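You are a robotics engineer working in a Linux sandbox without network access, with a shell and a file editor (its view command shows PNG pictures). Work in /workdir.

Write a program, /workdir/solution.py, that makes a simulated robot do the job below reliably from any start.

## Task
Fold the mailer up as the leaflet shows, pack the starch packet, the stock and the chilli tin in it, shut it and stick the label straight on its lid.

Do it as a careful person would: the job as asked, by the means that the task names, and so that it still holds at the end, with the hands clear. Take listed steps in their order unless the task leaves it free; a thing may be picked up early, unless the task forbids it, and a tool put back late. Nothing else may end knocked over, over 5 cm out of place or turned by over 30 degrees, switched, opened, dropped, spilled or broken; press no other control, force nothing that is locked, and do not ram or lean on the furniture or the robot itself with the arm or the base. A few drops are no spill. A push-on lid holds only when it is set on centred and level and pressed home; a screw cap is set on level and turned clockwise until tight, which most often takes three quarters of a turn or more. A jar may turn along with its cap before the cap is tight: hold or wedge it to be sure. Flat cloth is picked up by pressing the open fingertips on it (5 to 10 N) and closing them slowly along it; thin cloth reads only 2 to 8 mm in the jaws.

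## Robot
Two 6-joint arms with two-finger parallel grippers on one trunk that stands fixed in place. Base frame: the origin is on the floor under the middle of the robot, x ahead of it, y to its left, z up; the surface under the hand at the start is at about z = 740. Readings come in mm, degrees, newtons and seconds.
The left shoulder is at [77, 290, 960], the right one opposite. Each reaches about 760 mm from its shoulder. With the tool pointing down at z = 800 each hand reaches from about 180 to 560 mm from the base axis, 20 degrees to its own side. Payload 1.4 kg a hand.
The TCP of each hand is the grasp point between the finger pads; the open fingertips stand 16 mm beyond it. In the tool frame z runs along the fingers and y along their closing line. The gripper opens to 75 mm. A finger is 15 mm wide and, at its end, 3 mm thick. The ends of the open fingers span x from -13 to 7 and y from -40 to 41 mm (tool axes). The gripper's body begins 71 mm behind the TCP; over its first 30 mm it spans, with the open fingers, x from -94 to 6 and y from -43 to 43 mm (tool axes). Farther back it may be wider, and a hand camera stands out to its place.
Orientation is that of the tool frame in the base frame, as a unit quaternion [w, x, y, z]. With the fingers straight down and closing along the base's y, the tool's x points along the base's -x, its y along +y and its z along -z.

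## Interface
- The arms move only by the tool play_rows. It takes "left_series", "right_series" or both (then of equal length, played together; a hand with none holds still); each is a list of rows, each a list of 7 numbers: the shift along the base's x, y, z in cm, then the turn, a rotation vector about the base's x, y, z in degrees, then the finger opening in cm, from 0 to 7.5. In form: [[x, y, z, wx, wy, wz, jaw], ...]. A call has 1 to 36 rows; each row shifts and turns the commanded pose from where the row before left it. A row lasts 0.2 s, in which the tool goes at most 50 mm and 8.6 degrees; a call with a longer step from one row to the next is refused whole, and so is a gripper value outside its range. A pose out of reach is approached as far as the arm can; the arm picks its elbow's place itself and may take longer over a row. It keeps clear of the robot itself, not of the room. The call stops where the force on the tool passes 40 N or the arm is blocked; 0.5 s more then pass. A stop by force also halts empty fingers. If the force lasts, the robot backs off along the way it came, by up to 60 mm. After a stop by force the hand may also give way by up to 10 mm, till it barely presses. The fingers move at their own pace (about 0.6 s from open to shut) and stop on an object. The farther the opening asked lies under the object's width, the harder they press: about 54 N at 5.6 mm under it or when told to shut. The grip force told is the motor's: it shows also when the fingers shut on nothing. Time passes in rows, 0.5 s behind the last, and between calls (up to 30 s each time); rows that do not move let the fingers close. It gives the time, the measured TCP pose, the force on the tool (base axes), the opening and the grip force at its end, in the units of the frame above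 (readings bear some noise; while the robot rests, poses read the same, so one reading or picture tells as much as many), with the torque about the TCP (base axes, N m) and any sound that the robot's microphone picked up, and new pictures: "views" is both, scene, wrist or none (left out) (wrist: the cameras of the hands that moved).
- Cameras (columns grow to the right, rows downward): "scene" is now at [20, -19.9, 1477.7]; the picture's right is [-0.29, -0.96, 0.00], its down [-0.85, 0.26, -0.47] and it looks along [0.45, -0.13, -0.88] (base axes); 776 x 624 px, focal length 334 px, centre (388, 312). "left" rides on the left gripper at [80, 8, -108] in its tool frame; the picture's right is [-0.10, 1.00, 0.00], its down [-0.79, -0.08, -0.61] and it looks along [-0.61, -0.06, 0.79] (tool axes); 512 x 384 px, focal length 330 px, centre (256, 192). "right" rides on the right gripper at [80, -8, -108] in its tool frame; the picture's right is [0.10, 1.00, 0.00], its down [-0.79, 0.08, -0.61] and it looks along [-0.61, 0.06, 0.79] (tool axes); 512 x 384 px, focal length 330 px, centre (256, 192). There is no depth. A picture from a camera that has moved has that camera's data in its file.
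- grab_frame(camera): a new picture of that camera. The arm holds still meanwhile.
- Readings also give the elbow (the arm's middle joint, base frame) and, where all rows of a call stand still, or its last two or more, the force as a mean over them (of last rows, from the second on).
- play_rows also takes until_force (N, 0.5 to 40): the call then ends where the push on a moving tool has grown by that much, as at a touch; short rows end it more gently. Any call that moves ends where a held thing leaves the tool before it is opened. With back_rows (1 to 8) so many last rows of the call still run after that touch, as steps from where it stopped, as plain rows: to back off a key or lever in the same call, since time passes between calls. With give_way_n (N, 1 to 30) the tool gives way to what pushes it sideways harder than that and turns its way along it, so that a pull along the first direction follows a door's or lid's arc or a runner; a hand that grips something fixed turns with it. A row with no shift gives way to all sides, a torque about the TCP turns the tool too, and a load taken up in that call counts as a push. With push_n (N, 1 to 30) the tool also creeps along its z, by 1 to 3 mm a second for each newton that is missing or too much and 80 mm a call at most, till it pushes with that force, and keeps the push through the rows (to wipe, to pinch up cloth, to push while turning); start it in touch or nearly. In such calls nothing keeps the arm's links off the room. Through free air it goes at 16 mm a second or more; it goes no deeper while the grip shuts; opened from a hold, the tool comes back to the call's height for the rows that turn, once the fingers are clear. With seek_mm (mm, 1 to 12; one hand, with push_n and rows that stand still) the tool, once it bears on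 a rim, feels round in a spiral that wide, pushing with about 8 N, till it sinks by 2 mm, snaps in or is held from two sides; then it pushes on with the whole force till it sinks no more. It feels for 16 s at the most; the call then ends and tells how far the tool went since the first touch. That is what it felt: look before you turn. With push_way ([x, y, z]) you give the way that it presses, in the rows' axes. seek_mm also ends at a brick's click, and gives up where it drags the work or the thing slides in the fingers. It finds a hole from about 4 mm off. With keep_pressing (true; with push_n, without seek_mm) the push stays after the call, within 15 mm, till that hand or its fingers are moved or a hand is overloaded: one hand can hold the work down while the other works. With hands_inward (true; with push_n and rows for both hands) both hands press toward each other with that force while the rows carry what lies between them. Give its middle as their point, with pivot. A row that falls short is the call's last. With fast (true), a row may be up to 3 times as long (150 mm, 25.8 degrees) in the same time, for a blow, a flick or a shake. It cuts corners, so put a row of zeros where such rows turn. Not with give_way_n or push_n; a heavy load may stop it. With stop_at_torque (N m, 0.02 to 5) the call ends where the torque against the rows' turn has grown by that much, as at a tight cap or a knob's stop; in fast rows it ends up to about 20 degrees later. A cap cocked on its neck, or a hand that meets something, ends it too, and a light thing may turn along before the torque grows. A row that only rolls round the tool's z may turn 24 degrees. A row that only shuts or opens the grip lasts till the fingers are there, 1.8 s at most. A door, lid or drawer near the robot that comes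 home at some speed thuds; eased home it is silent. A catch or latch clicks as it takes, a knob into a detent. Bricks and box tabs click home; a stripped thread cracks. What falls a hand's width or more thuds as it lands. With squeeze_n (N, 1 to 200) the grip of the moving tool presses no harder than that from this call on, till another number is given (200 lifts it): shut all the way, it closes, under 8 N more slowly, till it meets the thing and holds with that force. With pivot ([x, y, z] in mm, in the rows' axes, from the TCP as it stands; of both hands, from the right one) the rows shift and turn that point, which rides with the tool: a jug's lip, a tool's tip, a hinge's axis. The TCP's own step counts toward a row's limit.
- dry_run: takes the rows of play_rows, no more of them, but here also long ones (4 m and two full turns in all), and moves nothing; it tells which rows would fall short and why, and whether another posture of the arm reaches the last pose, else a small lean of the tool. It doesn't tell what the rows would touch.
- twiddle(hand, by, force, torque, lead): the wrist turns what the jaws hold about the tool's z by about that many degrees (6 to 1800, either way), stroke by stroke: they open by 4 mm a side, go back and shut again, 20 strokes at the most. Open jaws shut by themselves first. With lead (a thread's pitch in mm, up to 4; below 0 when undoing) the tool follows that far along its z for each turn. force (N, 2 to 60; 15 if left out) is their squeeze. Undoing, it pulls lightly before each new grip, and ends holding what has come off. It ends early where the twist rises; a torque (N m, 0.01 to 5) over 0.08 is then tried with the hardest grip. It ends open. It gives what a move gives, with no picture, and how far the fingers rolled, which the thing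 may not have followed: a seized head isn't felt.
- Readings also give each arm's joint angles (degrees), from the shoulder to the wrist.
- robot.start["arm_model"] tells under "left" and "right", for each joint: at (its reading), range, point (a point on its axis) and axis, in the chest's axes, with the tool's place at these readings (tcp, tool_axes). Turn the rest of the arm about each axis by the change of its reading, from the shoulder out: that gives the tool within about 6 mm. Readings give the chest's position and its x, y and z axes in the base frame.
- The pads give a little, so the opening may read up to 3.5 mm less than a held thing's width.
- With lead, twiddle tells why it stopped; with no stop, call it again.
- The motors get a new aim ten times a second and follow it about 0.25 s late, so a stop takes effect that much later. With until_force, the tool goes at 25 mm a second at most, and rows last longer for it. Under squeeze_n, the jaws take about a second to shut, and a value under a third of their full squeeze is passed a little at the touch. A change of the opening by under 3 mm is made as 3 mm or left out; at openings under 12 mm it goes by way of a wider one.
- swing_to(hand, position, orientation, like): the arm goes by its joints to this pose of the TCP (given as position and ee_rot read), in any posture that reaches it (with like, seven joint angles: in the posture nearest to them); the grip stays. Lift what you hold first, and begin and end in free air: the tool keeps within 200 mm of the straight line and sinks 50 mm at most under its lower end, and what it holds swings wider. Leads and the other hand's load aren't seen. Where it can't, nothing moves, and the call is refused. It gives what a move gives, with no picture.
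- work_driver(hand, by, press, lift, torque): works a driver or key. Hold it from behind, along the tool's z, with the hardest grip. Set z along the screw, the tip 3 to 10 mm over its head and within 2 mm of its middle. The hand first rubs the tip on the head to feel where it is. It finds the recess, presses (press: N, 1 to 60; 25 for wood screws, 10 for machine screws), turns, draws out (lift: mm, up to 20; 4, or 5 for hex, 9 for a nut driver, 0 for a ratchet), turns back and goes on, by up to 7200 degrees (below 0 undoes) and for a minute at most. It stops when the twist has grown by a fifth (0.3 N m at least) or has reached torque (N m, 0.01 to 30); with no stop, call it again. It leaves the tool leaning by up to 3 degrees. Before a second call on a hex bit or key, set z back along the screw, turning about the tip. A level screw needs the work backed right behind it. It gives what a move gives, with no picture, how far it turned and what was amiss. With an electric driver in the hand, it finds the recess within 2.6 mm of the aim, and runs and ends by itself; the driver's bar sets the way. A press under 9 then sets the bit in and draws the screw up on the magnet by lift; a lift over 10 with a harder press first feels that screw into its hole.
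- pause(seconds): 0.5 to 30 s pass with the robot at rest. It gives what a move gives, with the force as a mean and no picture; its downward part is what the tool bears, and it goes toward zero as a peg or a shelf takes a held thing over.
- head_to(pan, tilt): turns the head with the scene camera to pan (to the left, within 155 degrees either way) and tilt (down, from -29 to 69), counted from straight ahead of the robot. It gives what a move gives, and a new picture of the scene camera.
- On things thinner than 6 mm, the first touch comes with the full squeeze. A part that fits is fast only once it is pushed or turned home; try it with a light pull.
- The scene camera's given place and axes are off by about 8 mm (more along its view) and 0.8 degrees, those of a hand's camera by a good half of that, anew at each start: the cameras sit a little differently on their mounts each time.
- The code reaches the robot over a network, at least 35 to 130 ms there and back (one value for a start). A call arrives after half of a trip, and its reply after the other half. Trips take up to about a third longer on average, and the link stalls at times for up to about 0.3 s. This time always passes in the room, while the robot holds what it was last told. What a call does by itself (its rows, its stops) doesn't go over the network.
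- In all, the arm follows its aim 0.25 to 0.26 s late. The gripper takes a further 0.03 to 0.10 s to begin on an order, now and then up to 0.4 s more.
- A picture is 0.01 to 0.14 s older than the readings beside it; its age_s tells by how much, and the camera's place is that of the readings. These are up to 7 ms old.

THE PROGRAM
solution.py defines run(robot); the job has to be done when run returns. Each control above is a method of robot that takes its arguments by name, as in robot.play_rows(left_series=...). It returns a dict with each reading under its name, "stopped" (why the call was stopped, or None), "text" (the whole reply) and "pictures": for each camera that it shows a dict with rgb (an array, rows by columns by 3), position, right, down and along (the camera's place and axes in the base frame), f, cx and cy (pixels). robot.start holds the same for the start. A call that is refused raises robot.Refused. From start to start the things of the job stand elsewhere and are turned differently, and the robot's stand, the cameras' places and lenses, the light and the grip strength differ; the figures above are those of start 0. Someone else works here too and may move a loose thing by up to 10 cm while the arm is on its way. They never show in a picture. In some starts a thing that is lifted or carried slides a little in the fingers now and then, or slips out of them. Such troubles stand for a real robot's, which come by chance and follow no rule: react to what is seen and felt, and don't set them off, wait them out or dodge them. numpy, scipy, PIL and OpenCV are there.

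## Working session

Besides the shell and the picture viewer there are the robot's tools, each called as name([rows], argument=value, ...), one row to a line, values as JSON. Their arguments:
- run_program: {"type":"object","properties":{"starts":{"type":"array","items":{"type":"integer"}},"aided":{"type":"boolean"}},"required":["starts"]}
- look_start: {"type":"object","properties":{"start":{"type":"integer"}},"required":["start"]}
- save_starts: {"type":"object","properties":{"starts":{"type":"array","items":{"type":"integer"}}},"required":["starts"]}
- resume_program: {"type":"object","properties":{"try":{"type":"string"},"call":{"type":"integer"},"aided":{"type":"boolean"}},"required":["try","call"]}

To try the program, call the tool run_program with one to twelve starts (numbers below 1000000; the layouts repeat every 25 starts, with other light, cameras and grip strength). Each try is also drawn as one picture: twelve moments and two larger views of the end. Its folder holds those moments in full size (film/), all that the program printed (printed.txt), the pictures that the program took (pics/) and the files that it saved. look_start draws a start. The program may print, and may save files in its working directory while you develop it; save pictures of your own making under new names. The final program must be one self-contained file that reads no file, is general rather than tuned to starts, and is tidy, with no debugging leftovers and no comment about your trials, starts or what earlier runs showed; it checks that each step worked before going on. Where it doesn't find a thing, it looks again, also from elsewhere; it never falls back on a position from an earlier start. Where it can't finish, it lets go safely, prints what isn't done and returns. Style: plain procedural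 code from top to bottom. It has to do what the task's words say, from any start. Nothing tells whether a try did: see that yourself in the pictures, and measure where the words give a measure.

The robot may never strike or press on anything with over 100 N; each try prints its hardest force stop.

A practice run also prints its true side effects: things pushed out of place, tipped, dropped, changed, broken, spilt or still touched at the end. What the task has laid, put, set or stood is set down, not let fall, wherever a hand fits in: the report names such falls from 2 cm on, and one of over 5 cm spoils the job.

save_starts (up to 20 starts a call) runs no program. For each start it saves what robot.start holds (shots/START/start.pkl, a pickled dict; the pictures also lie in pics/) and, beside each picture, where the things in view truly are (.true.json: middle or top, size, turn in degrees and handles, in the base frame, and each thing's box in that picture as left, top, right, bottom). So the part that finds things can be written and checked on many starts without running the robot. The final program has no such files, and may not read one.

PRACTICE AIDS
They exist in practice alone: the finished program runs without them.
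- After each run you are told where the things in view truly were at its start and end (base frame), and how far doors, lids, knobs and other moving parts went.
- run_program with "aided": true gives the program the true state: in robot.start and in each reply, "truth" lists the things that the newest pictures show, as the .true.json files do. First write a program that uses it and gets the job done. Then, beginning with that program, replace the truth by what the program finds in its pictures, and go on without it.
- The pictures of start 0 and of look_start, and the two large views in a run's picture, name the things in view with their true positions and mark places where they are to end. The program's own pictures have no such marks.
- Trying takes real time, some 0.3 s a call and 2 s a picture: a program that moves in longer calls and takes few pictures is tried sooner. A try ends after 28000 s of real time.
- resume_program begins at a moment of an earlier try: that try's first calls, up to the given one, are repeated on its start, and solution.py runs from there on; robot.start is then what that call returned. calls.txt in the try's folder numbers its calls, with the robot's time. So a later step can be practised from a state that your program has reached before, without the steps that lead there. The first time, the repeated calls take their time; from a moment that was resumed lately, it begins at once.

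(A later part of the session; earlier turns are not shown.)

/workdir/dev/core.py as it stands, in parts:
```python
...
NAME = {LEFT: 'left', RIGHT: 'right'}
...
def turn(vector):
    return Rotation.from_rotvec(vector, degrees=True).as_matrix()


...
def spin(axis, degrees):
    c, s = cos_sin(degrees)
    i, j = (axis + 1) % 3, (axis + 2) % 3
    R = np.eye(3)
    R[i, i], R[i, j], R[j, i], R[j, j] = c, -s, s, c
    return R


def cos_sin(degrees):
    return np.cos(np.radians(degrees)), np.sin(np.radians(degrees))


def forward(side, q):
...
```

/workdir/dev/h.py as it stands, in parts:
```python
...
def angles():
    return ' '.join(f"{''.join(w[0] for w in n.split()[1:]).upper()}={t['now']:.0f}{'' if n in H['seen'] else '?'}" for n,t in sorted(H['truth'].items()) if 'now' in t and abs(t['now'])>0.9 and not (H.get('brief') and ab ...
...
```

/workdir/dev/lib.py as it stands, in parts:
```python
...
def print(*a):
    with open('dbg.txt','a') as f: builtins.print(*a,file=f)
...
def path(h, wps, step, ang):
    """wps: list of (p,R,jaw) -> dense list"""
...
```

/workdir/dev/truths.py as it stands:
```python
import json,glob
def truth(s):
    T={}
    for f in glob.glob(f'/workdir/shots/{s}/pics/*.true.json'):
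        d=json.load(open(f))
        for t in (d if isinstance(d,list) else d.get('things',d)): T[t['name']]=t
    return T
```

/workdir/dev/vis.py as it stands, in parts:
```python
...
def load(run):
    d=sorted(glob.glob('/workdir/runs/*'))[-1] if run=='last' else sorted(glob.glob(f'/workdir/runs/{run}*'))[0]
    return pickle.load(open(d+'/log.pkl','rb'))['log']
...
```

```bash
cd /workdir; python3 - <<'E'
import pickle,numpy as np,sys
sys.path.insert(0,'dev')
from core import *
from truths import truth
np.set_printoptions(precision=1,suppress=True,linewidth=200)
def q6(q): return np.delete(np.array(q),2)
for s in range(25):
    d=pickle.load(open(f'shots/{s}/start.pkl','rb')); p=d['pictures']
    e=[forward(sd,q6(d[NAME[sd]+'_joint angles']))[0]-d[NAME[sd]+'_position'] for sd in NAME]
    print(s,d['chest position'],d['head pan, tilt'],np.array(p['scene']['position']),'f',round(p['scene']['f']),round(p['left']['f']),round(p['right']['f']),truth(s)['mailer']['foot_top_z'],np.array(d['left_position']).round(),np.array(d['right_position']).round(),np.abs(e).max().round(1))
print(d.keys()); print(p['left'].keys())
E
python3 dev/mont.py 056_start12 left -c 6 -s 0.6; grep -c STOP runs/056*/dbg.txt; grep '>>' runs/056*/dbg.txt | cut -c1-200 | head
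```

```text
0 [0.0, -0.1, 959.9] [-16.8, 62.2] [  20.   -19.9 1477.7] f 334 330 330 [740.0, 743.0] [ 305.  132. 1009.] [ 280. -181. 1008.] 0.5
1 [0.0, -0.0, 960.0] [3.3, 52.2] [  35.2    4.6 1491. ] f 373 330 330 [740.0, 743.0] [ 305.  321. 1007.] [ 395. -298.  884.] 0.1
2 [-0.1, -0.0, 960.0] [-5.1, 59.1] [  26.7   -6.6 1481.6] f 338 330 330 [740.0, 743.0] [ 321.  231. 1008.] [ 264.  -68. 1008.] 0.4
3 [0.0, -0.0, 959.9] [6.8, 58.9] [  26.7    8.7 1481.8] f 293 330 330 [740.0, 743.0] [ 311.  368. 1008.] [ 398. -298.  885.] 0.2
4 [-0.0, -0.0, 960.1] [-11.9, 67.5] [  14.3  -12.7 1471.8] f 380 330 330 [740.0, 743.0] [ 261.  466. 1007.] [ 264. -458. 1006.] 0.4
5 [0.0, -0.1, 960.1] [-10.9, 53.2] [  32.8  -15.2 1489.5] f 308 330 330 [740.0, 743.0] [ 278.  442. 1006.] [ 293. -156. 1008.] 0.5
6 [-0.0, -0.0, 960.0] [3.8, 61.0] [  24.4    4.6 1479.2] f 332 330 330 [740.0, 743.0] [ 196.  519. 1006.] [ 398. -298.  885.] 0.3
7 [-0.0, -0.2, 959.7] [1.2, 61.0] [  24.6    1.4 1479.3] f 290 330 330 [740.0, 743.0] [ 311.  241. 1008.] [ 298. -399. 1004.] 0.3
8 [-0.1, -0.0, 959.9] [-1.6, 65.0] [  19.    -1.9 1474.5] f 298 330 330 [740.0, 743.0] [ 307.  310. 1008.] [ 398. -298.  885.] 0.5
9 [-0.2, 0.1, 960.0] [7.4, 59.7] [  25.7    9.4 1480.8] f 325 330 330 [740.0, 743.0] [ 290.  266. 1007.] [ 396. -297.  884.] 0.4
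10 [0.1, 0.1, 960.1] [-3.4, 54.3] [  32.8   -4.7 1488. ] f 291 330 330 [740.0, 743.0] [ 238.  489. 1005.] [ 255.  -98. 1008.] 0.4
11 [-0.1, 0.0, 960.1] [-10.4, 61.3] [  23.   -12.7 1478.8] f 351 330 330 [740.0, 743.0] [ 250.  109. 1033.] [ 305. -143. 1011.] 0.4
12 [-0.1, -0.2, 960.1] [9.0, 61.3] [  23.3   11.  1478.9] f 351 330 330 [740.0, 743.0] [ 276.  283. 1008.] [ 398. -303.  884.] 0.3
13 [-0.1, 0.0, 960.0] [7.2, 52.0] [  35.    10.3 1491.3] f 314 330 330 [740.0, 743.0] [ 292.  388. 1008.] [ 397. -302.  884.] 0.3
14 [0.2, -0.1, 960.0] [8.0, 58.2] [  27.6   10.3 1482.8] f 326 330 330 [740.0, 743.0] [ 305.  312. 1008.] [ 398. -303.  884.] 0.2
15 [-0.1, 0.0, 960.0] [2.3, 59.1] [  27.     2.9 1481.6] f 361 330 330 [740.0, 743.0] [ 184.  527. 1008.] [ 273.  -26. 1009.] 0.4
16 [0.2, -0.1, 960.1] [-9.7, 63.8] [  19.9  -11.2 1475.9] f 306 330 330 [740.0, 743.0] [ 304.  138. 1008.] [ 306. -131. 1008.] 0.3
17 [-0.2, 0.1, 960.0] [2.8, 68.8] [  13.7    2.9 1470.4] f 361 330 330 [740.0, 743.0] [ 270.  288. 1008.] [ 397. -298.  885.] 0.2
18 [-0.0, -0.0, 960.2] [-5.4, 60.3] [  25.1   -6.7 1480.1] f 300 330 330 [740.0, 743.0] [ 306.  252. 1008.] [ 271.  -26. 1009.] 0.4
19 [-0.1, 0.0, 959.9] [2.9, 65.7] [  18.1    3.2 1473.8] f 304 330 330 [740.0, 743.0] [ 187.  524. 1009.] [ 308. -378. 1006.] 0.3
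20 [-0.1, 0.1, 960.1] [-3.5, 63.7] [  20.8   -4.1 1476. ] f 348 330 330 [740.0, 743.0] [ 317.  233. 1007.] [ 271.  -26. 1009.] 0.3
21 [-0.0, -0.2, 959.9] [10.4, 61.2] [  23.2   12.6 1479. ] f 318 330 330 [740.0, 743.0] [ 261.  295. 1007.] [ 398. -303.  884.] 0.3
22 [0.2, -0.2, 960.1] [-7.3, 62.5] [  22.    -8.7 1477.4] f 326 330 330 [740.0, 743.0] [ 303.  133. 1009.] [ 277. -442. 1005.] 0.4
23 [-0.2, -0.1, 960.0] [4.2, 59.3] [  26.7    5.4 1481.4] f 328 330 330 [740.0, 743.0] [ 169.  539. 1008.] [ 398. -303.  885.] 0.5
24 [0.0, 0.1, 959.9] [-0.7, 60.3] [  25.6   -0.8 1480. ] f 367 330 330 [740.0, 743.0] [ 207.  514. 1008.] [ 269.  -40. 1008.] 0.3
dict_keys(['stopped', 'text', 'time', 'left_position', 'left_ee_rot', 'left_wrist_force', 'left_ft_torque', 'left_width', 'left_finger_force', 'left_joint angles', 'left_elbow', 'right_position', 'right_ee_rot', 'right_wrist_force', 'right_ft_torque', 'right_width', 'right_finger_force', 'right_joint angles', 'right_elbow', 'chest position', 'chest axes', 'head pan, tilt', 'pictures', 'arm_model'])
dict_keys(['position', 'right', 'down', 'along', 'f', 'cx', 'cy', 'age_s', 'rgb'])
/workdir/runs/056_start12 18
runs/056_start1/dbg.txt:0
runs/056_start12/dbg.txt:0
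runs/056_start17/dbg.txt:0
runs/056_start27/dbg.txt:0
runs/056_start5/dbg.txt:0
runs/056_start8/dbg.txt:0
runs/056_start8/dbg.txt:   #9 >> left hand out of reach, approached as far as the arm can row 5 (row 5: the arm would meet the other arm; short by 6.0 mm and 3.0 degrees)
```

View /workdir/pics/m.png

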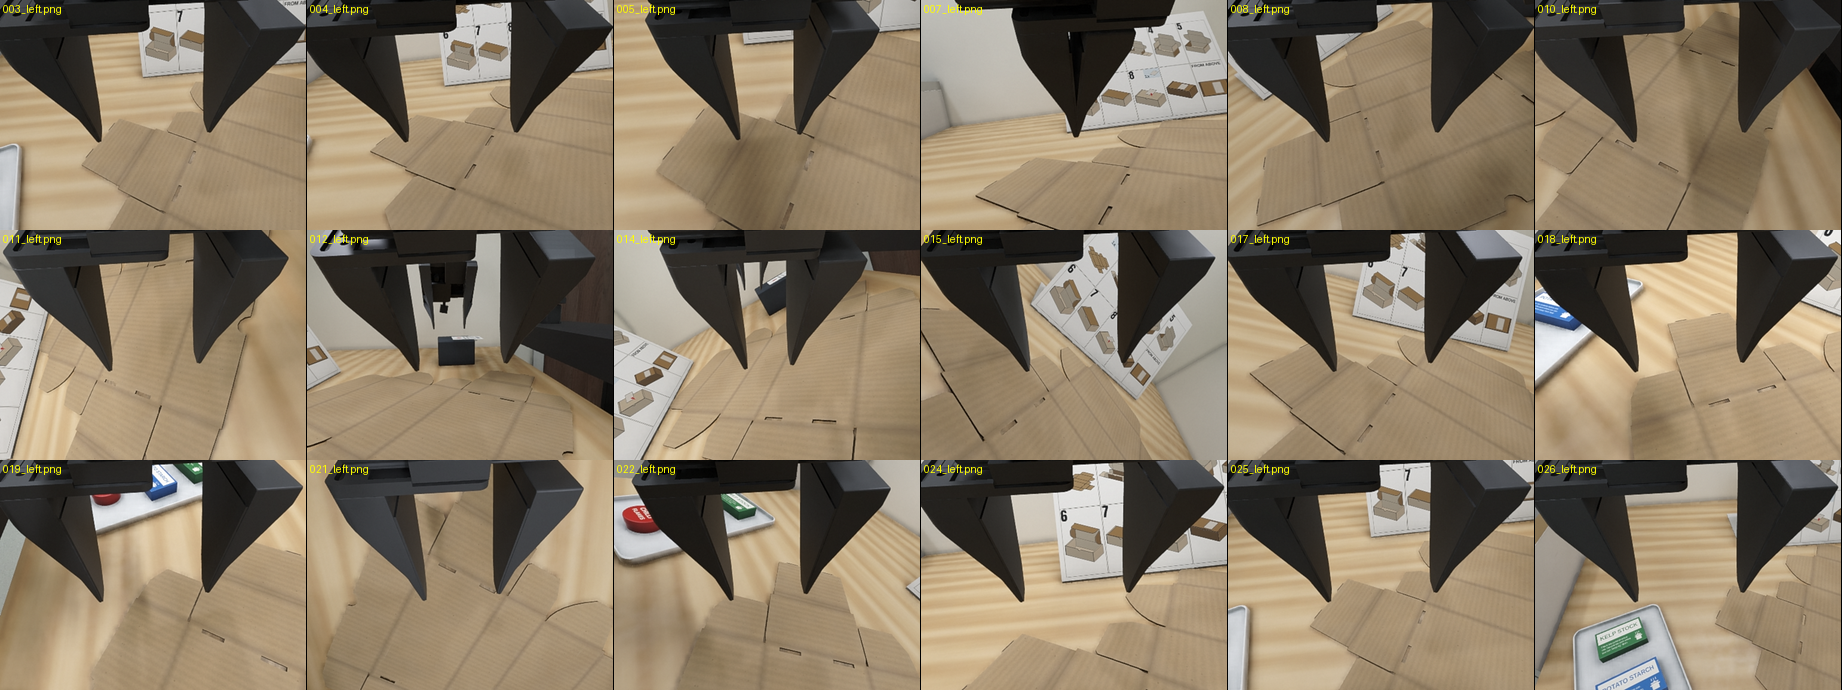

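```bash
cd /workdir; cat > dev/v.py <<'E'
import numpy as np, cv2, pickle, glob, sys
sys.path.insert(0,'/workdir/dev')
np.set_printoptions(precision=1,suppress=True,linewidth=200)
def load(run):
    d=sorted(glob.glob('/workdir/runs/*'))[-1] if run=='last' else sorted(glob.glob(f'/workdir/runs/{run}*'))[0]
    return pickle.load(open(d+'/log.pkl','rb'))['log']
def write(im,f='/workdir/pics/m.png'): cv2.imwrite(f,np.ascontiguousarray(im[...,::-1]) if im.ndim==3 else im)
def grid(ims,cols):
    h=max(i.shape[0] for i in ims); w=max(i.shape[1] for i in ims); M=np.zeros((h*((len(ims)+cols-1)//cols),w*cols,3),np.uint8)
    for k,i in enumerate(ims):
        if i.ndim==2: i=np.dstack([i]*3)
        M[h*(k//cols):h*(k//cols)+i.shape[0],w*(k%cols):w*(k%cols)+i.shape[1]]=i
    return M
def u8(x,a,b): return np.clip((x-a)/(b-a)*255,0,255).astype(np.uint8)
E
python3 - <<'E'
import sys; sys.path.insert(0,'dev')
from v import *
ims=[]
for run,cam,n in (('056_start12','left',3),('056_start5','scene',2),('056_start1','right',8)):
    L=load(run); p=L[n-1]['r']['pictures'][cam]['rgb']
    if cam=='scene': p=cv2.resize(p[200:392,300:556],None,fx=2,fy=2,interpolation=cv2.INTER_CUBIC)
    l=np.log(p.astype(np.float32)+8); g=l.mean(2); c=l[...,0]-l[...,2]
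    ims+=[p,u8(g-cv2.GaussianBlur(g,(0,0),5),-.12,.12),u8(c,np.median(c)-.2,np.median(c)+.2)]
write(grid(ims,3))
E
```

```text
(no output)
```

View /workdir/pics/m.png

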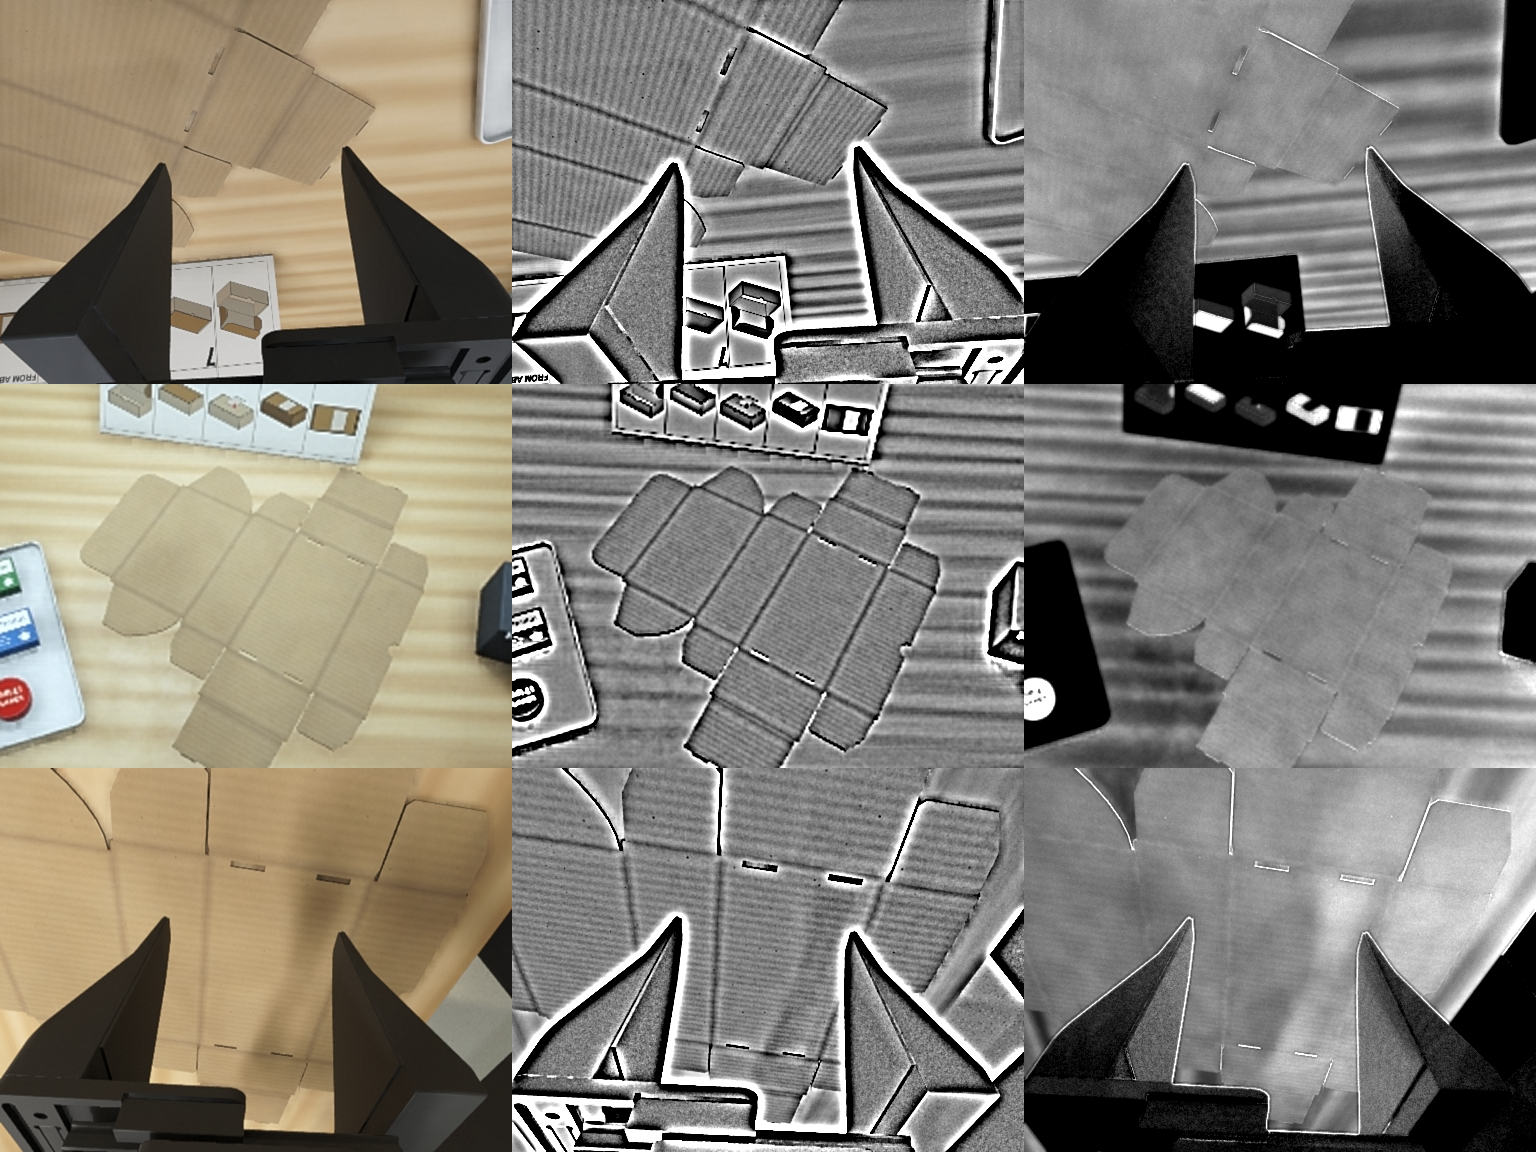

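```bash
cd /workdir; python3 - <<'E'
import sys; sys.path.insert(0,'dev')
from v import *
from core import *
def proj(pic,P):
    d=np.asarray(P,float)-pic['position']; z=d@pic['along']
    return np.stack([pic['cx']+pic['f']*(d@pic['right'])/z, pic['cy']+pic['f']*(d@pic['down'])/z],-1)
s=2.5
V,U=np.meshgrid(np.arange(290,-290,-1/s),np.arange(345,-160,-1/s))
acc=[]
for st in (1,5,8,12,17,27):
    L=load(f'056_start{st}'); r=L[-1]['r']; t=[t for t in r['truth'] if t['name']=='mailer'][0]; p=r['pictures']['scene']
    A=spin(2,t['yaw']+90); P=np.array([*t['centre'][:2],743])+U[...,None]*A[:,0]+V[...,None]*A[:,1]
    uv=proj(p,P).astype(np.float32)-.5; g=np.log(p['rgb'].astype(np.float32)+8).mean(2)
    im=cv2.remap(g,uv[...,0],uv[...,1],cv2.INTER_CUBIC); im=np.clip(im-cv2.GaussianBlur(im,(0,0),20),-.15,.15); acc.append(im)
write(grid([cv2.resize(u8(a,-.15,.15),None,fx=.4,fy=.4) for a in acc],3))
print([t for t in L[-1]['r']['truth'] if 'mailer' in t['name']])
E
```

```text
[{'name': 'mailer', 'centre': [405.0, -50.0, 741.0], 'size': [226.0, 123.0, 3.0], 'yaw': -97.0, 'tilt': 0, 'foot_top_z': [740.0, 743.0]}, {'name': 'mailer inside', 'top': [409.0, -51.0, 743.0], 'size': [182.0, 96.0], 'yaw': -97.0}, {'name': 'mailer right inner wall', 'centre': [376.0, -277.0, 741.0], 'handles': [[372.0, -306.0, 741.0]], 'moves': 'turns', 'axis': [-0.99, 0.13, 0.0], 'pivot': [381.0, -242.0, 741.0], 'now': 0.0, 'shut_open': [90.0, 0.0]}, {'name': 'mailer left inner wall', 'centre': [434.0, 177.0, 741.0], 'handles': [[438.0, 205.0, 741.0]], 'moves': 'turns', 'axis': [0.99, -0.13, 0.0], 'pivot': [430.0, 141.0, 741.0], 'now': 0.0, 'shut_open': [90.0, 0.0]}, {'name': 'mailer right wall top', 'centre': [381.0, -239.0, 741.0], 'moves': 'turns', 'axis': [-0.99, 0.13, 0.0], 'pivot': [381.0, -235.0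, 741.0], 'now': 0.0, 'shut_open': [90.0, 0.0]}, {'name': 'mailer left wall top', 'centre': [429.0, 138.0, 741.0], 'moves': 'turns', 'axis': [0.99, -0.13, 0.0], 'pivot': [429.0, 135.0, 741.0], 'now': 0.0, 'shut_open': [90.0, 0.0]}, {'name': 'mailer right outer wall', 'centre': [386.0, -199.0, 741.0], 'moves': 'turns', 'axis': [-0.99, 0.13, 0.0], 'pivot': [391.0, -163.0, 741.0], 'now': 0.0, 'shut_open': [90.0, 0.0]}, {'name': 'mailer left front ear', 'centre': [327.0, 99.0, 741.0], 'handles': [[333.0, 120.0, 741.0]], 'moves': 'turns', 'axis': [0.99, -0.13, 0.0], 'pivot': [321.0, 71.0, 741.0], 'now': -0.0, 'shut_open': [90.0, 0.0]}, {'name': 'mailer left outer wall', 'centre': [424.0, 99.0, 741.0], 'moves': 'turns', 'axis': [0.99, -0.13, 0.0], 'pivot': [419.0, 62.0, 741.0], 'now': 0.0, 'shut_open': [90.0, 0.0]}, {'name': 'mailer right back ear', 'centre': [483.0, -199.0, 741.0], 'handles': [[477.0, -220.0, 741.0]], 'moves': 'turns', 'axis': [-0.99, 0.13, 0.0], 'pivot': [489.0, -172.0, 741.0], 'now': 0.0, 'shut_open': [90.0, 0.0]}]
```

View /workdir/pics/m.png

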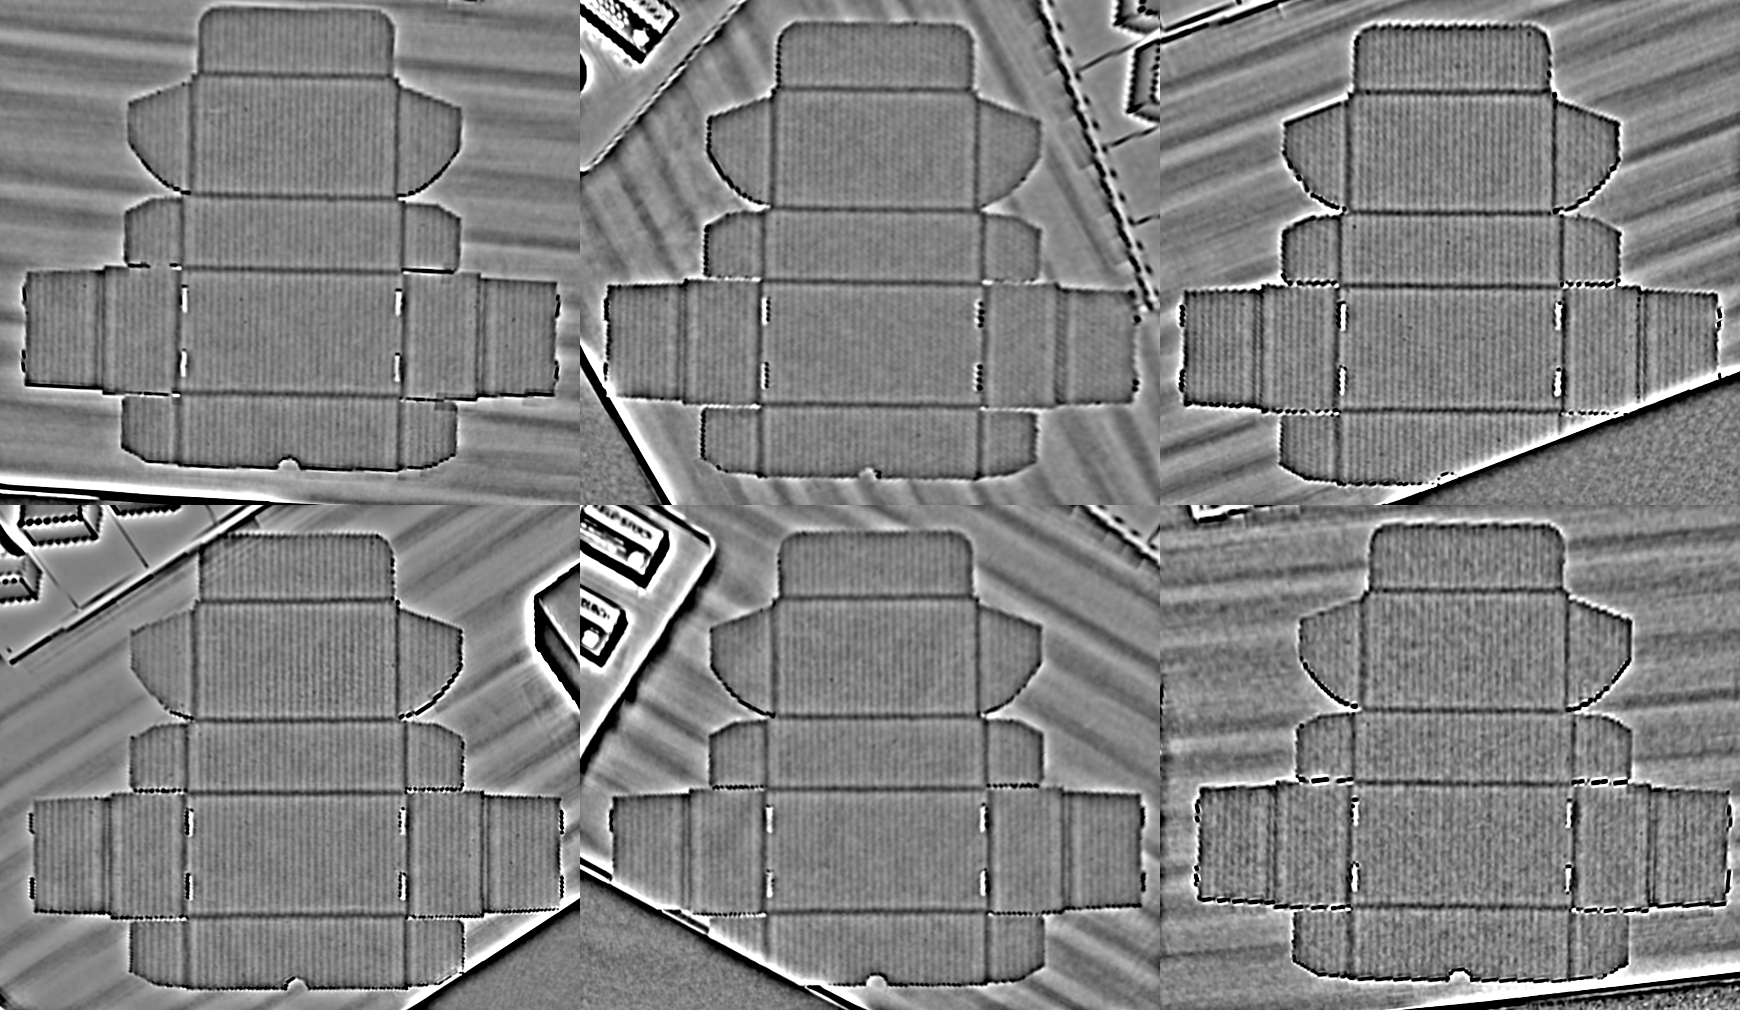

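```bash
cd /workdir; cat > dev/model.py <<'E'
import numpy as np, cv2
from core import *

# name, parent, outline of the left half on the flat blank (u toward the lid, v to the left); the first point lies on the crease
MIDDLE = [('base', None, [(-61.5, 113), (61.5, 113)]),
          ('front', 'base', [(-61.5, 110), (-134, 110)]),
          ('back', 'base', [(61.5, 110), (134.5, 110)]),
          ('lid', 'back', [(134.5, 102), (254.5, 102)]),
          ('tuck', 'lid', [(254.5, 97), (300, 97), (314, 91), (320, 77)])]
SIDES = [('front ear', 'front', [(-63.5, 110), (-63.5, 165), (-114.5, 165), (-129.5, 135), (-129.5, 110)]),
         ('back ear', 'back', [(63.5, 110), (63.5, 165), (114.5, 165), (129.5, 135), (129.5, 110)]),
         ('outer', 'base', [(-61.5, 113), (-61.5, 186), (61.5, 186), (61.5, 113)]),
         ('top', 'outer', [(-61.5, 186), (-61.5, 193), (61.5, 193), (61.5, 186)]),
         ('inner', 'top', [(-57, 193), (-57, 263), (57, 263), (57, 193)]),
         ('wing', 'lid', [(138, 102), (144, 125), (162, 148), (188, 165), (220, 165), (245, 112), (245, 102)])]


def build_model():
    keys, parents, pivots, axes, outlines = [], [], [], [], []
    for name, parent, half in MIDDLE:
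        keys.append(name)
        parents.append(parent)
        pivots.append([half[0][0], 0, 0])
        axes.append([0, -np.sign(half[0][0]), 0])
        outlines.append(np.array(half + [(u, -v) for u, v in half[::-1]]))
    for side in NAME:
        for name, parent, outline in SIDES:
            keys.append((name, side))
            parents.append(parent if parent in keys else (parent, side))
            pivots.append([0, side * outline[0][1], 0])
            axes.append([side, 0, 0])
            outlines.append(np.array(outline) * [1, side])
    parents = [-1] + [keys.index(parent) for parent in parents[1:]]
    chart = np.full((700, 700), -1, np.int16)
    carries = np.eye(len(keys), dtype=bool)
    for k, outline in enumerate(outlines):
        cv2.fillPoly(chart, [np.round(outline[:, ::-1] + 350).astype(np.int32)], k)
        carries[k] |= carries[max(parents[k], 0)]
    edges = []
    for k, outline in enumerate(outlines):
        for a, b in zip(outline, np.roll(outline, -1, 0)):
            length = np.linalg.norm(b - a)
            along, count = (b - a) / length, int(length / 9)
            out = np.array([along[1], -along[0]]) * np.sign((a - outline.mean(0)) @ [along[1], -along[0]])
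            for share in (np.arange(count) + 0.5) / max(count, 1):
                point = a + share * (b - a)
                beyond = chart[tuple(np.round(point + 1.4 * out + 350).astype(int))]
                edges.append([*point, 0, *along, 0, *out, 0, k, beyond < 0 or (beyond != parents[k] and parents[beyond] != k)])
    edges = np.array(edges, float)
    return dict(keys=keys, parents=parents, pivots=np.array(pivots, float), axes=np.array(axes, float), chart=chart, carries=carries, outlines=outlines,
                points=edges[:, :3], along=edges[:, 3:6], out=edges[:, 6:9], panel=edges[:, 9].astype(int), cut=edges[:, 10] > 0)


M = build_model()


def panel_frames(origin, axes, angles):
    turns, shifts = [axes], [origin + 1.5 * axes[:, 2]]
    for parent, pivot, R in zip(M['parents'][1:], M['pivots'][1:], turn(M['axes'][1:] * angles[1:, None])):
        turns.append(turns[parent] @ R)
        shifts.append(shifts[parent] + turns[parent] @ pivot - turns[-1] @ pivot)
    return np.array(turns), np.array(shifts)


def edge_maps(rgb):
    logs = np.log(rgb.astype(np.float32) + 8)
    warmth = cv2.blur(logs[..., 0] - logs[..., 2], (3, 3))
    foreign = cv2.dilate((warmth < np.percentile(warmth[::4, ::4], 80) - 0.33).astype(np.uint8), np.ones((5, 5), np.uint8))
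    grey = cv2.GaussianBlur(logs.mean(2), (0, 0), 0.8)
    gx, gy = (cv2.Sobel(grey, -1, 1 - i, i, scale=1 / 8) for i in (0, 1))
    gxx, gxy, gyy = (cv2.Sobel(grey, -1, 2 - i, i, scale=1 / 4) for i in (0, 1, 2))
    maps = []
    for c, s in zip(*cos_sin(np.arange(8) * 22.5)):
        y, x = np.mgrid[-5:6, -5:6]
        line = np.exp(-(c * x + s * y) ** 2 / 0.5 - (c * y - s * x) ** 2 / 14).astype(np.float32)
        step, groove = (cv2.filter2D(g.astype(np.float32), -1, line / line.sum()) for g in (c * gx + s * gy, c * c * gxx + 2 * c * s * gxy + s * s * gyy))
        maps.append(np.hypot(step, 1.5 * np.maximum(groove, 0)))
    return np.array(maps), foreign > 0


def project(view, points):
    local = (points - view['position']) @ view['axes']
    return view['centre'] + view['f'] * local[..., :2] / np.maximum(local[..., 2:], 1)


def seen_edges(view, frames):
    turns, shifts = frames
    k = M['panel']
    place = lambda flat: np.einsum('nij,nj->ni', turns[k], flat)
    eyes = np.einsum('kji,kj->ki', turns, view['position'] - shifts)
    inset = np.einsum('kji,nkj->nki', turns, (place(M['points'] - 3 * M['out']) + shifts[k])[:, None] - shifts)
    behind = (inset[..., 2] * np.sign(eyes[:, 2]) < -0.5)
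    share = eyes[:, 2] / np.where(behind, eyes[:, 2] - inset[..., 2], 1)
    cells = np.clip(eyes[:, :2] + share[..., None] * (inset - eyes)[..., :2] + 350.5, 0, 699).astype(int)
    hidden = (behind & (M['chart'][cells[..., 0], cells[..., 1]] == np.arange(len(turns)))).any(1)
    rim = M['cut'] & (((eyes[k] - M['points']) * M['out']).sum(1) > 0)
    points = place(M['points'] + np.outer(np.where(rim, 0, 1.5 * np.sign(eyes[k, 2])), [0, 0, 1])) + shifts[k]
    pixels = project(view, points)
    along = project(view, points + place(M['along'])) - pixels
    length = np.linalg.norm(along, axis=1) + 1e-6
    keep = ~hidden & ((points - view['position']) @ view['axes'][:, 2] > 40)
    normals = along[:, ::-1] * [1, -1] / length[:, None]
    return dict(points=points[keep], pixels=pixels[keep], normals=normals[keep], panel=k[keep], length=length[keep], index=np.nonzero(keep)[0],
                bins=np.round(np.arctan2(normals[keep, 1], normals[keep, 0]) * 8 / np.pi).astype(int) % 8)
E
python3 - <<'E'
import sys,time; sys.path.insert(0,'dev')
from v import *
from model import *
print(len(M['points']))
ims=[]
for run,cam,n in (('056_start12','left',3),('056_start5','scene',2),('044','left',178),('044','scene',179),('050','right',193),('050','scene',195)):
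    L=load(run); p=[e for e in L if e['n']==n][0]['r'].get('pictures',{}).get(cam)
    if p is None: print('no',run); continue
    p=p['rgb']; t=time.time(); m,fo=edge_maps(p); print(time.time()-t)
    e=m.max(0); e=u8(e*e/(e*e+.02**2),0,1); e=np.dstack([e,e,e]); e[fo]=e[fo]//2+np.array([0,0,90],np.uint8)
    if cam=='scene': p,e=(cv2.resize(x[200:392,300:556],None,fx=2,fy=2) for x in (p,e))
    ims+=[p,e]
write(grid(ims,4))
E
```

```text
688
0.5679974555969238
0.5621013641357422
no 044
0.7356605529785156
no 050
0.6644270420074463
```

View /workdir/pics/m.png

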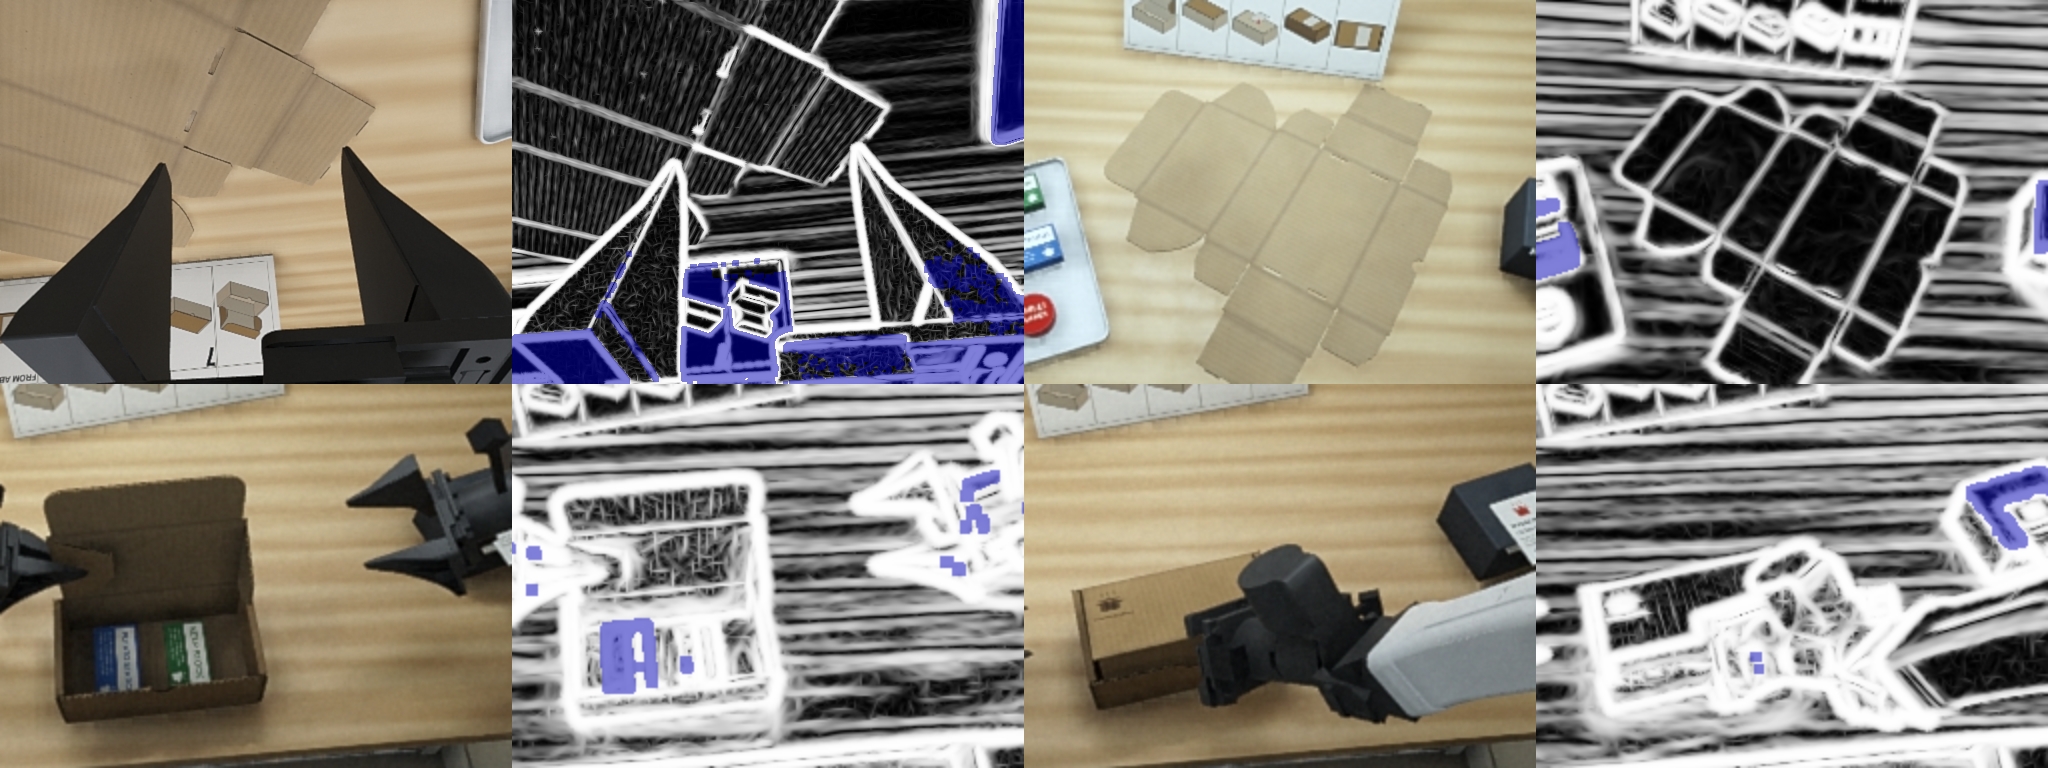

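```bash
cd /workdir; python3 - <<'E'
import sys,time; sys.path.insert(0,'dev')
from v import *
from model import *
np.set_printoptions(precision=2)
ims=[]
for st in (1,5,8,12,17,27):
    L=load(f'056_start{st}'); r=L[-1]['r']; t=[t for t in r['truth'] if t['name']=='mailer'][0]; p=r['pictures']['scene']
    view=dict(position=np.array(p['position']),axes=np.array([p['right'],p['down'],p['along']]).T,f=p['f'],centre=np.array([p['cx'],p['cy']]))
    A=spin(2,t['yaw']+90); o=np.array([*t['centre'][:2],740])
    l=np.log(p['rgb'].astype(np.float32)+8); w=l[...,0]-l[...,2]
    X,Y=np.meshgrid(np.arange(300,650,3.),np.arange(-300,300,3.)); P=np.stack([X,Y,X*0+740],-1).reshape(-1,3)
    f=(P-o)@A; on=cv2.dilate((M['chart']>=0).astype(np.uint8),np.ones((51,51),np.uint8))[np.clip(f[:,0]+350,0,699).astype(int),np.clip(f[:,1]+350,0,699).astype(int)]>0
    base=(abs(f[:,0])<40)&(abs(f[:,1])<90)
    px=project(view,P).astype(int); hp=lambda a:cv2.GaussianBlur(a,(0,0),1)-cv2.GaussianBlur(a,(0,0),5)
    g=lambda a,m:a[px[m,1],px[m,0]]
    a,b=g(hp(l[...,0]),~on),g(hp(w),~on); ok=abs(b)>.02
    al=-np.median(a[ok]/b[ok]); 
    print(st,'table',np.median(g(p['rgb'],~on),0),'card',np.median(g(p['rgb'],base),0),'alpha',round(al,2),'warm table',np.percentile(g(w,~on),[10,50,90]),'card',np.median(g(w,base)).round(2),'whole',np.percentile(w,[50,80,90,95]))
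    m=l[...,0]+al*w; c=project(view,o+A@[80,0,0]).astype(int)
    ims.append(cv2.resize(u8(m,np.median(g(m,base))-.25,np.median(g(m,base))+.35)[c[1]-110:c[1]+110,c[0]-150:c[0]+150],None,fx=2,fy=2))
write(grid(ims,3))
E
```

```text
1 table [228. 198. 150.] card [197. 165. 122.] alpha 0.53 warm table [0.33 0.4  0.48] card 0.45 whole [0.14 0.4  0.46 0.51]
5 table [205. 207. 184.] card [186. 178. 145.] alpha 0.11 warm table [-0.2  -0.03  0.23] card 0.24 whole [-0.06  0.07  0.25  0.28]
8 table [181. 160. 127.] card [144. 127.  98.] alpha 0.87 warm table [0.28 0.33 0.39] card 0.36 whole [0.02 0.11 0.34 0.39]
12 table [254. 231. 180.] card [236. 208. 163.] alpha 0.04 warm table [-0.04  0.28  0.4 ] card 0.35 whole [0.01 0.19 0.36 0.41]
17 table [207. 183. 147.] card [166. 149. 117.] alpha 0.83 warm table [0.26 0.31 0.38] card 0.33 whole [-0.01  0.28  0.34  0.39]
27 table [186. 164. 131.] card [155. 129.  97.] alpha 0.54 warm table [0.   0.34 0.43] card 0.44 whole [0.09 0.33 0.44 0.48]
```

View /workdir/pics/m.png

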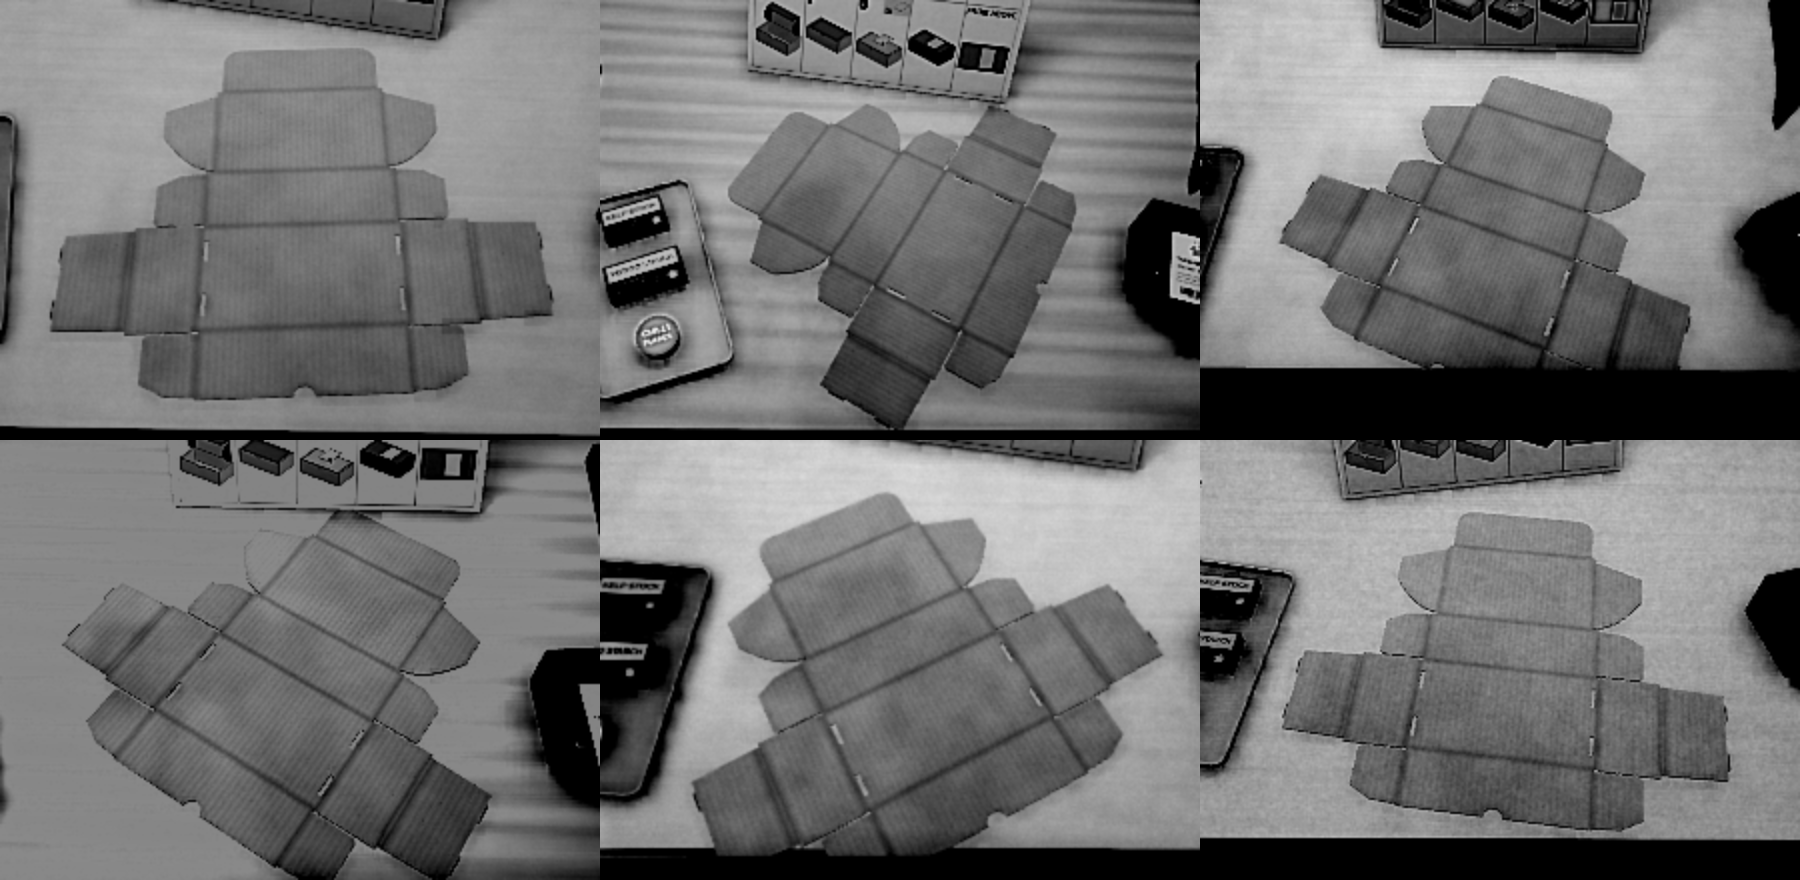

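```bash
cd /workdir; python3 - <<'E'
import re
s=open('dev/model.py').read()
a=s.index('def edge_maps'); b=s.index('def project')
s=s[:a]+'''def tones(rgb):
    logs = cv2.log(rgb.astype(np.float32) + 8)
    return logs[..., 0], logs[..., 0] - logs[..., 2]


def edge_maps(rgb, warm, grain):
    red, warmth = tones(rgb)
    needed = warm - np.interp(red, [4.0, 4.8], [0.0, 0.17])
    foreign = cv2.morphologyEx((cv2.blur(warmth, (3, 3)) < needed).astype(np.uint8), cv2.MORPH_OPEN, np.ones((3, 3), np.uint8))
    plain = cv2.GaussianBlur(red + grain * warmth, (0, 0), 0.9)
    gx, gy = (cv2.Sobel(plain, -1, 1 - i, i, scale=1 / 8) for i in (0, 1))
    gxx, gxy, gyy = (cv2.Sobel(plain, -1, 2 - i, i, scale=1 / 4) for i in (0, 1, 2))
    maps = []
    for c, s in zip(*map(np.ndarray.tolist, cos_sin(np.arange(8) * 22.5))):
        y, x = np.mgrid[-3:4, -3:4]
        line = np.maximum(0, 1 - np.abs(c * x + s * y)) * (np.hypot(x, y) < 3.7)
        line = (line / line.sum()).astype(np.float32)
        step, groove = (cv2.filter2D(g, -1, line) for g in (c * gx + s * gy, c * c * gxx + 2 * c * s * gxy + s * s * gyy))
        maps.append(step * step + 2 * np.maximum(groove, 0) ** 2)
    maps = np.array(maps)
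    strongest = maps.max(0)
    maps /= cv2.dilate(strongest, np.ones((5, 5), np.uint8)) + cv2.blur(np.minimum(strongest, 3e-4), (15, 15)) + 3e-5
    return maps, cv2.dilate(foreign, np.ones((7, 7), np.uint8)) > 0


'''+s[b:]
open('dev/model.py','w').write(s)
E
python3 - <<'E'
import sys,time; sys.path.insert(0,'dev')
from v import *
from model import *
ims=[]
for run,cam,n,warm,al in (('056_start12','left',3,.4,.6),('056_start5','scene',2,.24,.6),('044','left',179,.44,.6),('044','scene',179,.44,.6),('050','right',194,.44,.6),('050','scene',195,.44,.6),('030','left',60,.44,.6),('041','right',133,.44,.6)):
    L=load(run); p=[e for e in L if e['n']>=n and cam in e['r'].get('pictures',{})][0]['r']['pictures'][cam]
    p=p['rgb']
    if cam=='scene': p=p[200:392,260:516]
    t=time.time(); m,fo=edge_maps(p,warm,al); print(time.time()-t,np.percentile(tones(p)[1],[50,70,90]))
    e=u8(m.max(0),0,1); e=np.dstack([e,e,e]); e[fo]=e[fo]//3+np.array([0,0,90],np.uint8)
    if cam=='scene': p,e=(cv2.resize(x,None,fx=2,fy=2) for x in (p,e))
    ims+=[p,e]
write(grid(ims,4))
E
```

```text
0.09859609603881836 [0.3 0.4 0.4]
0.02338695526123047 [0.2 0.2 0.3]Traceback (most recent call last):
  File "<stdin>", line 6, in <module>
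IndexError: list index out of range
```

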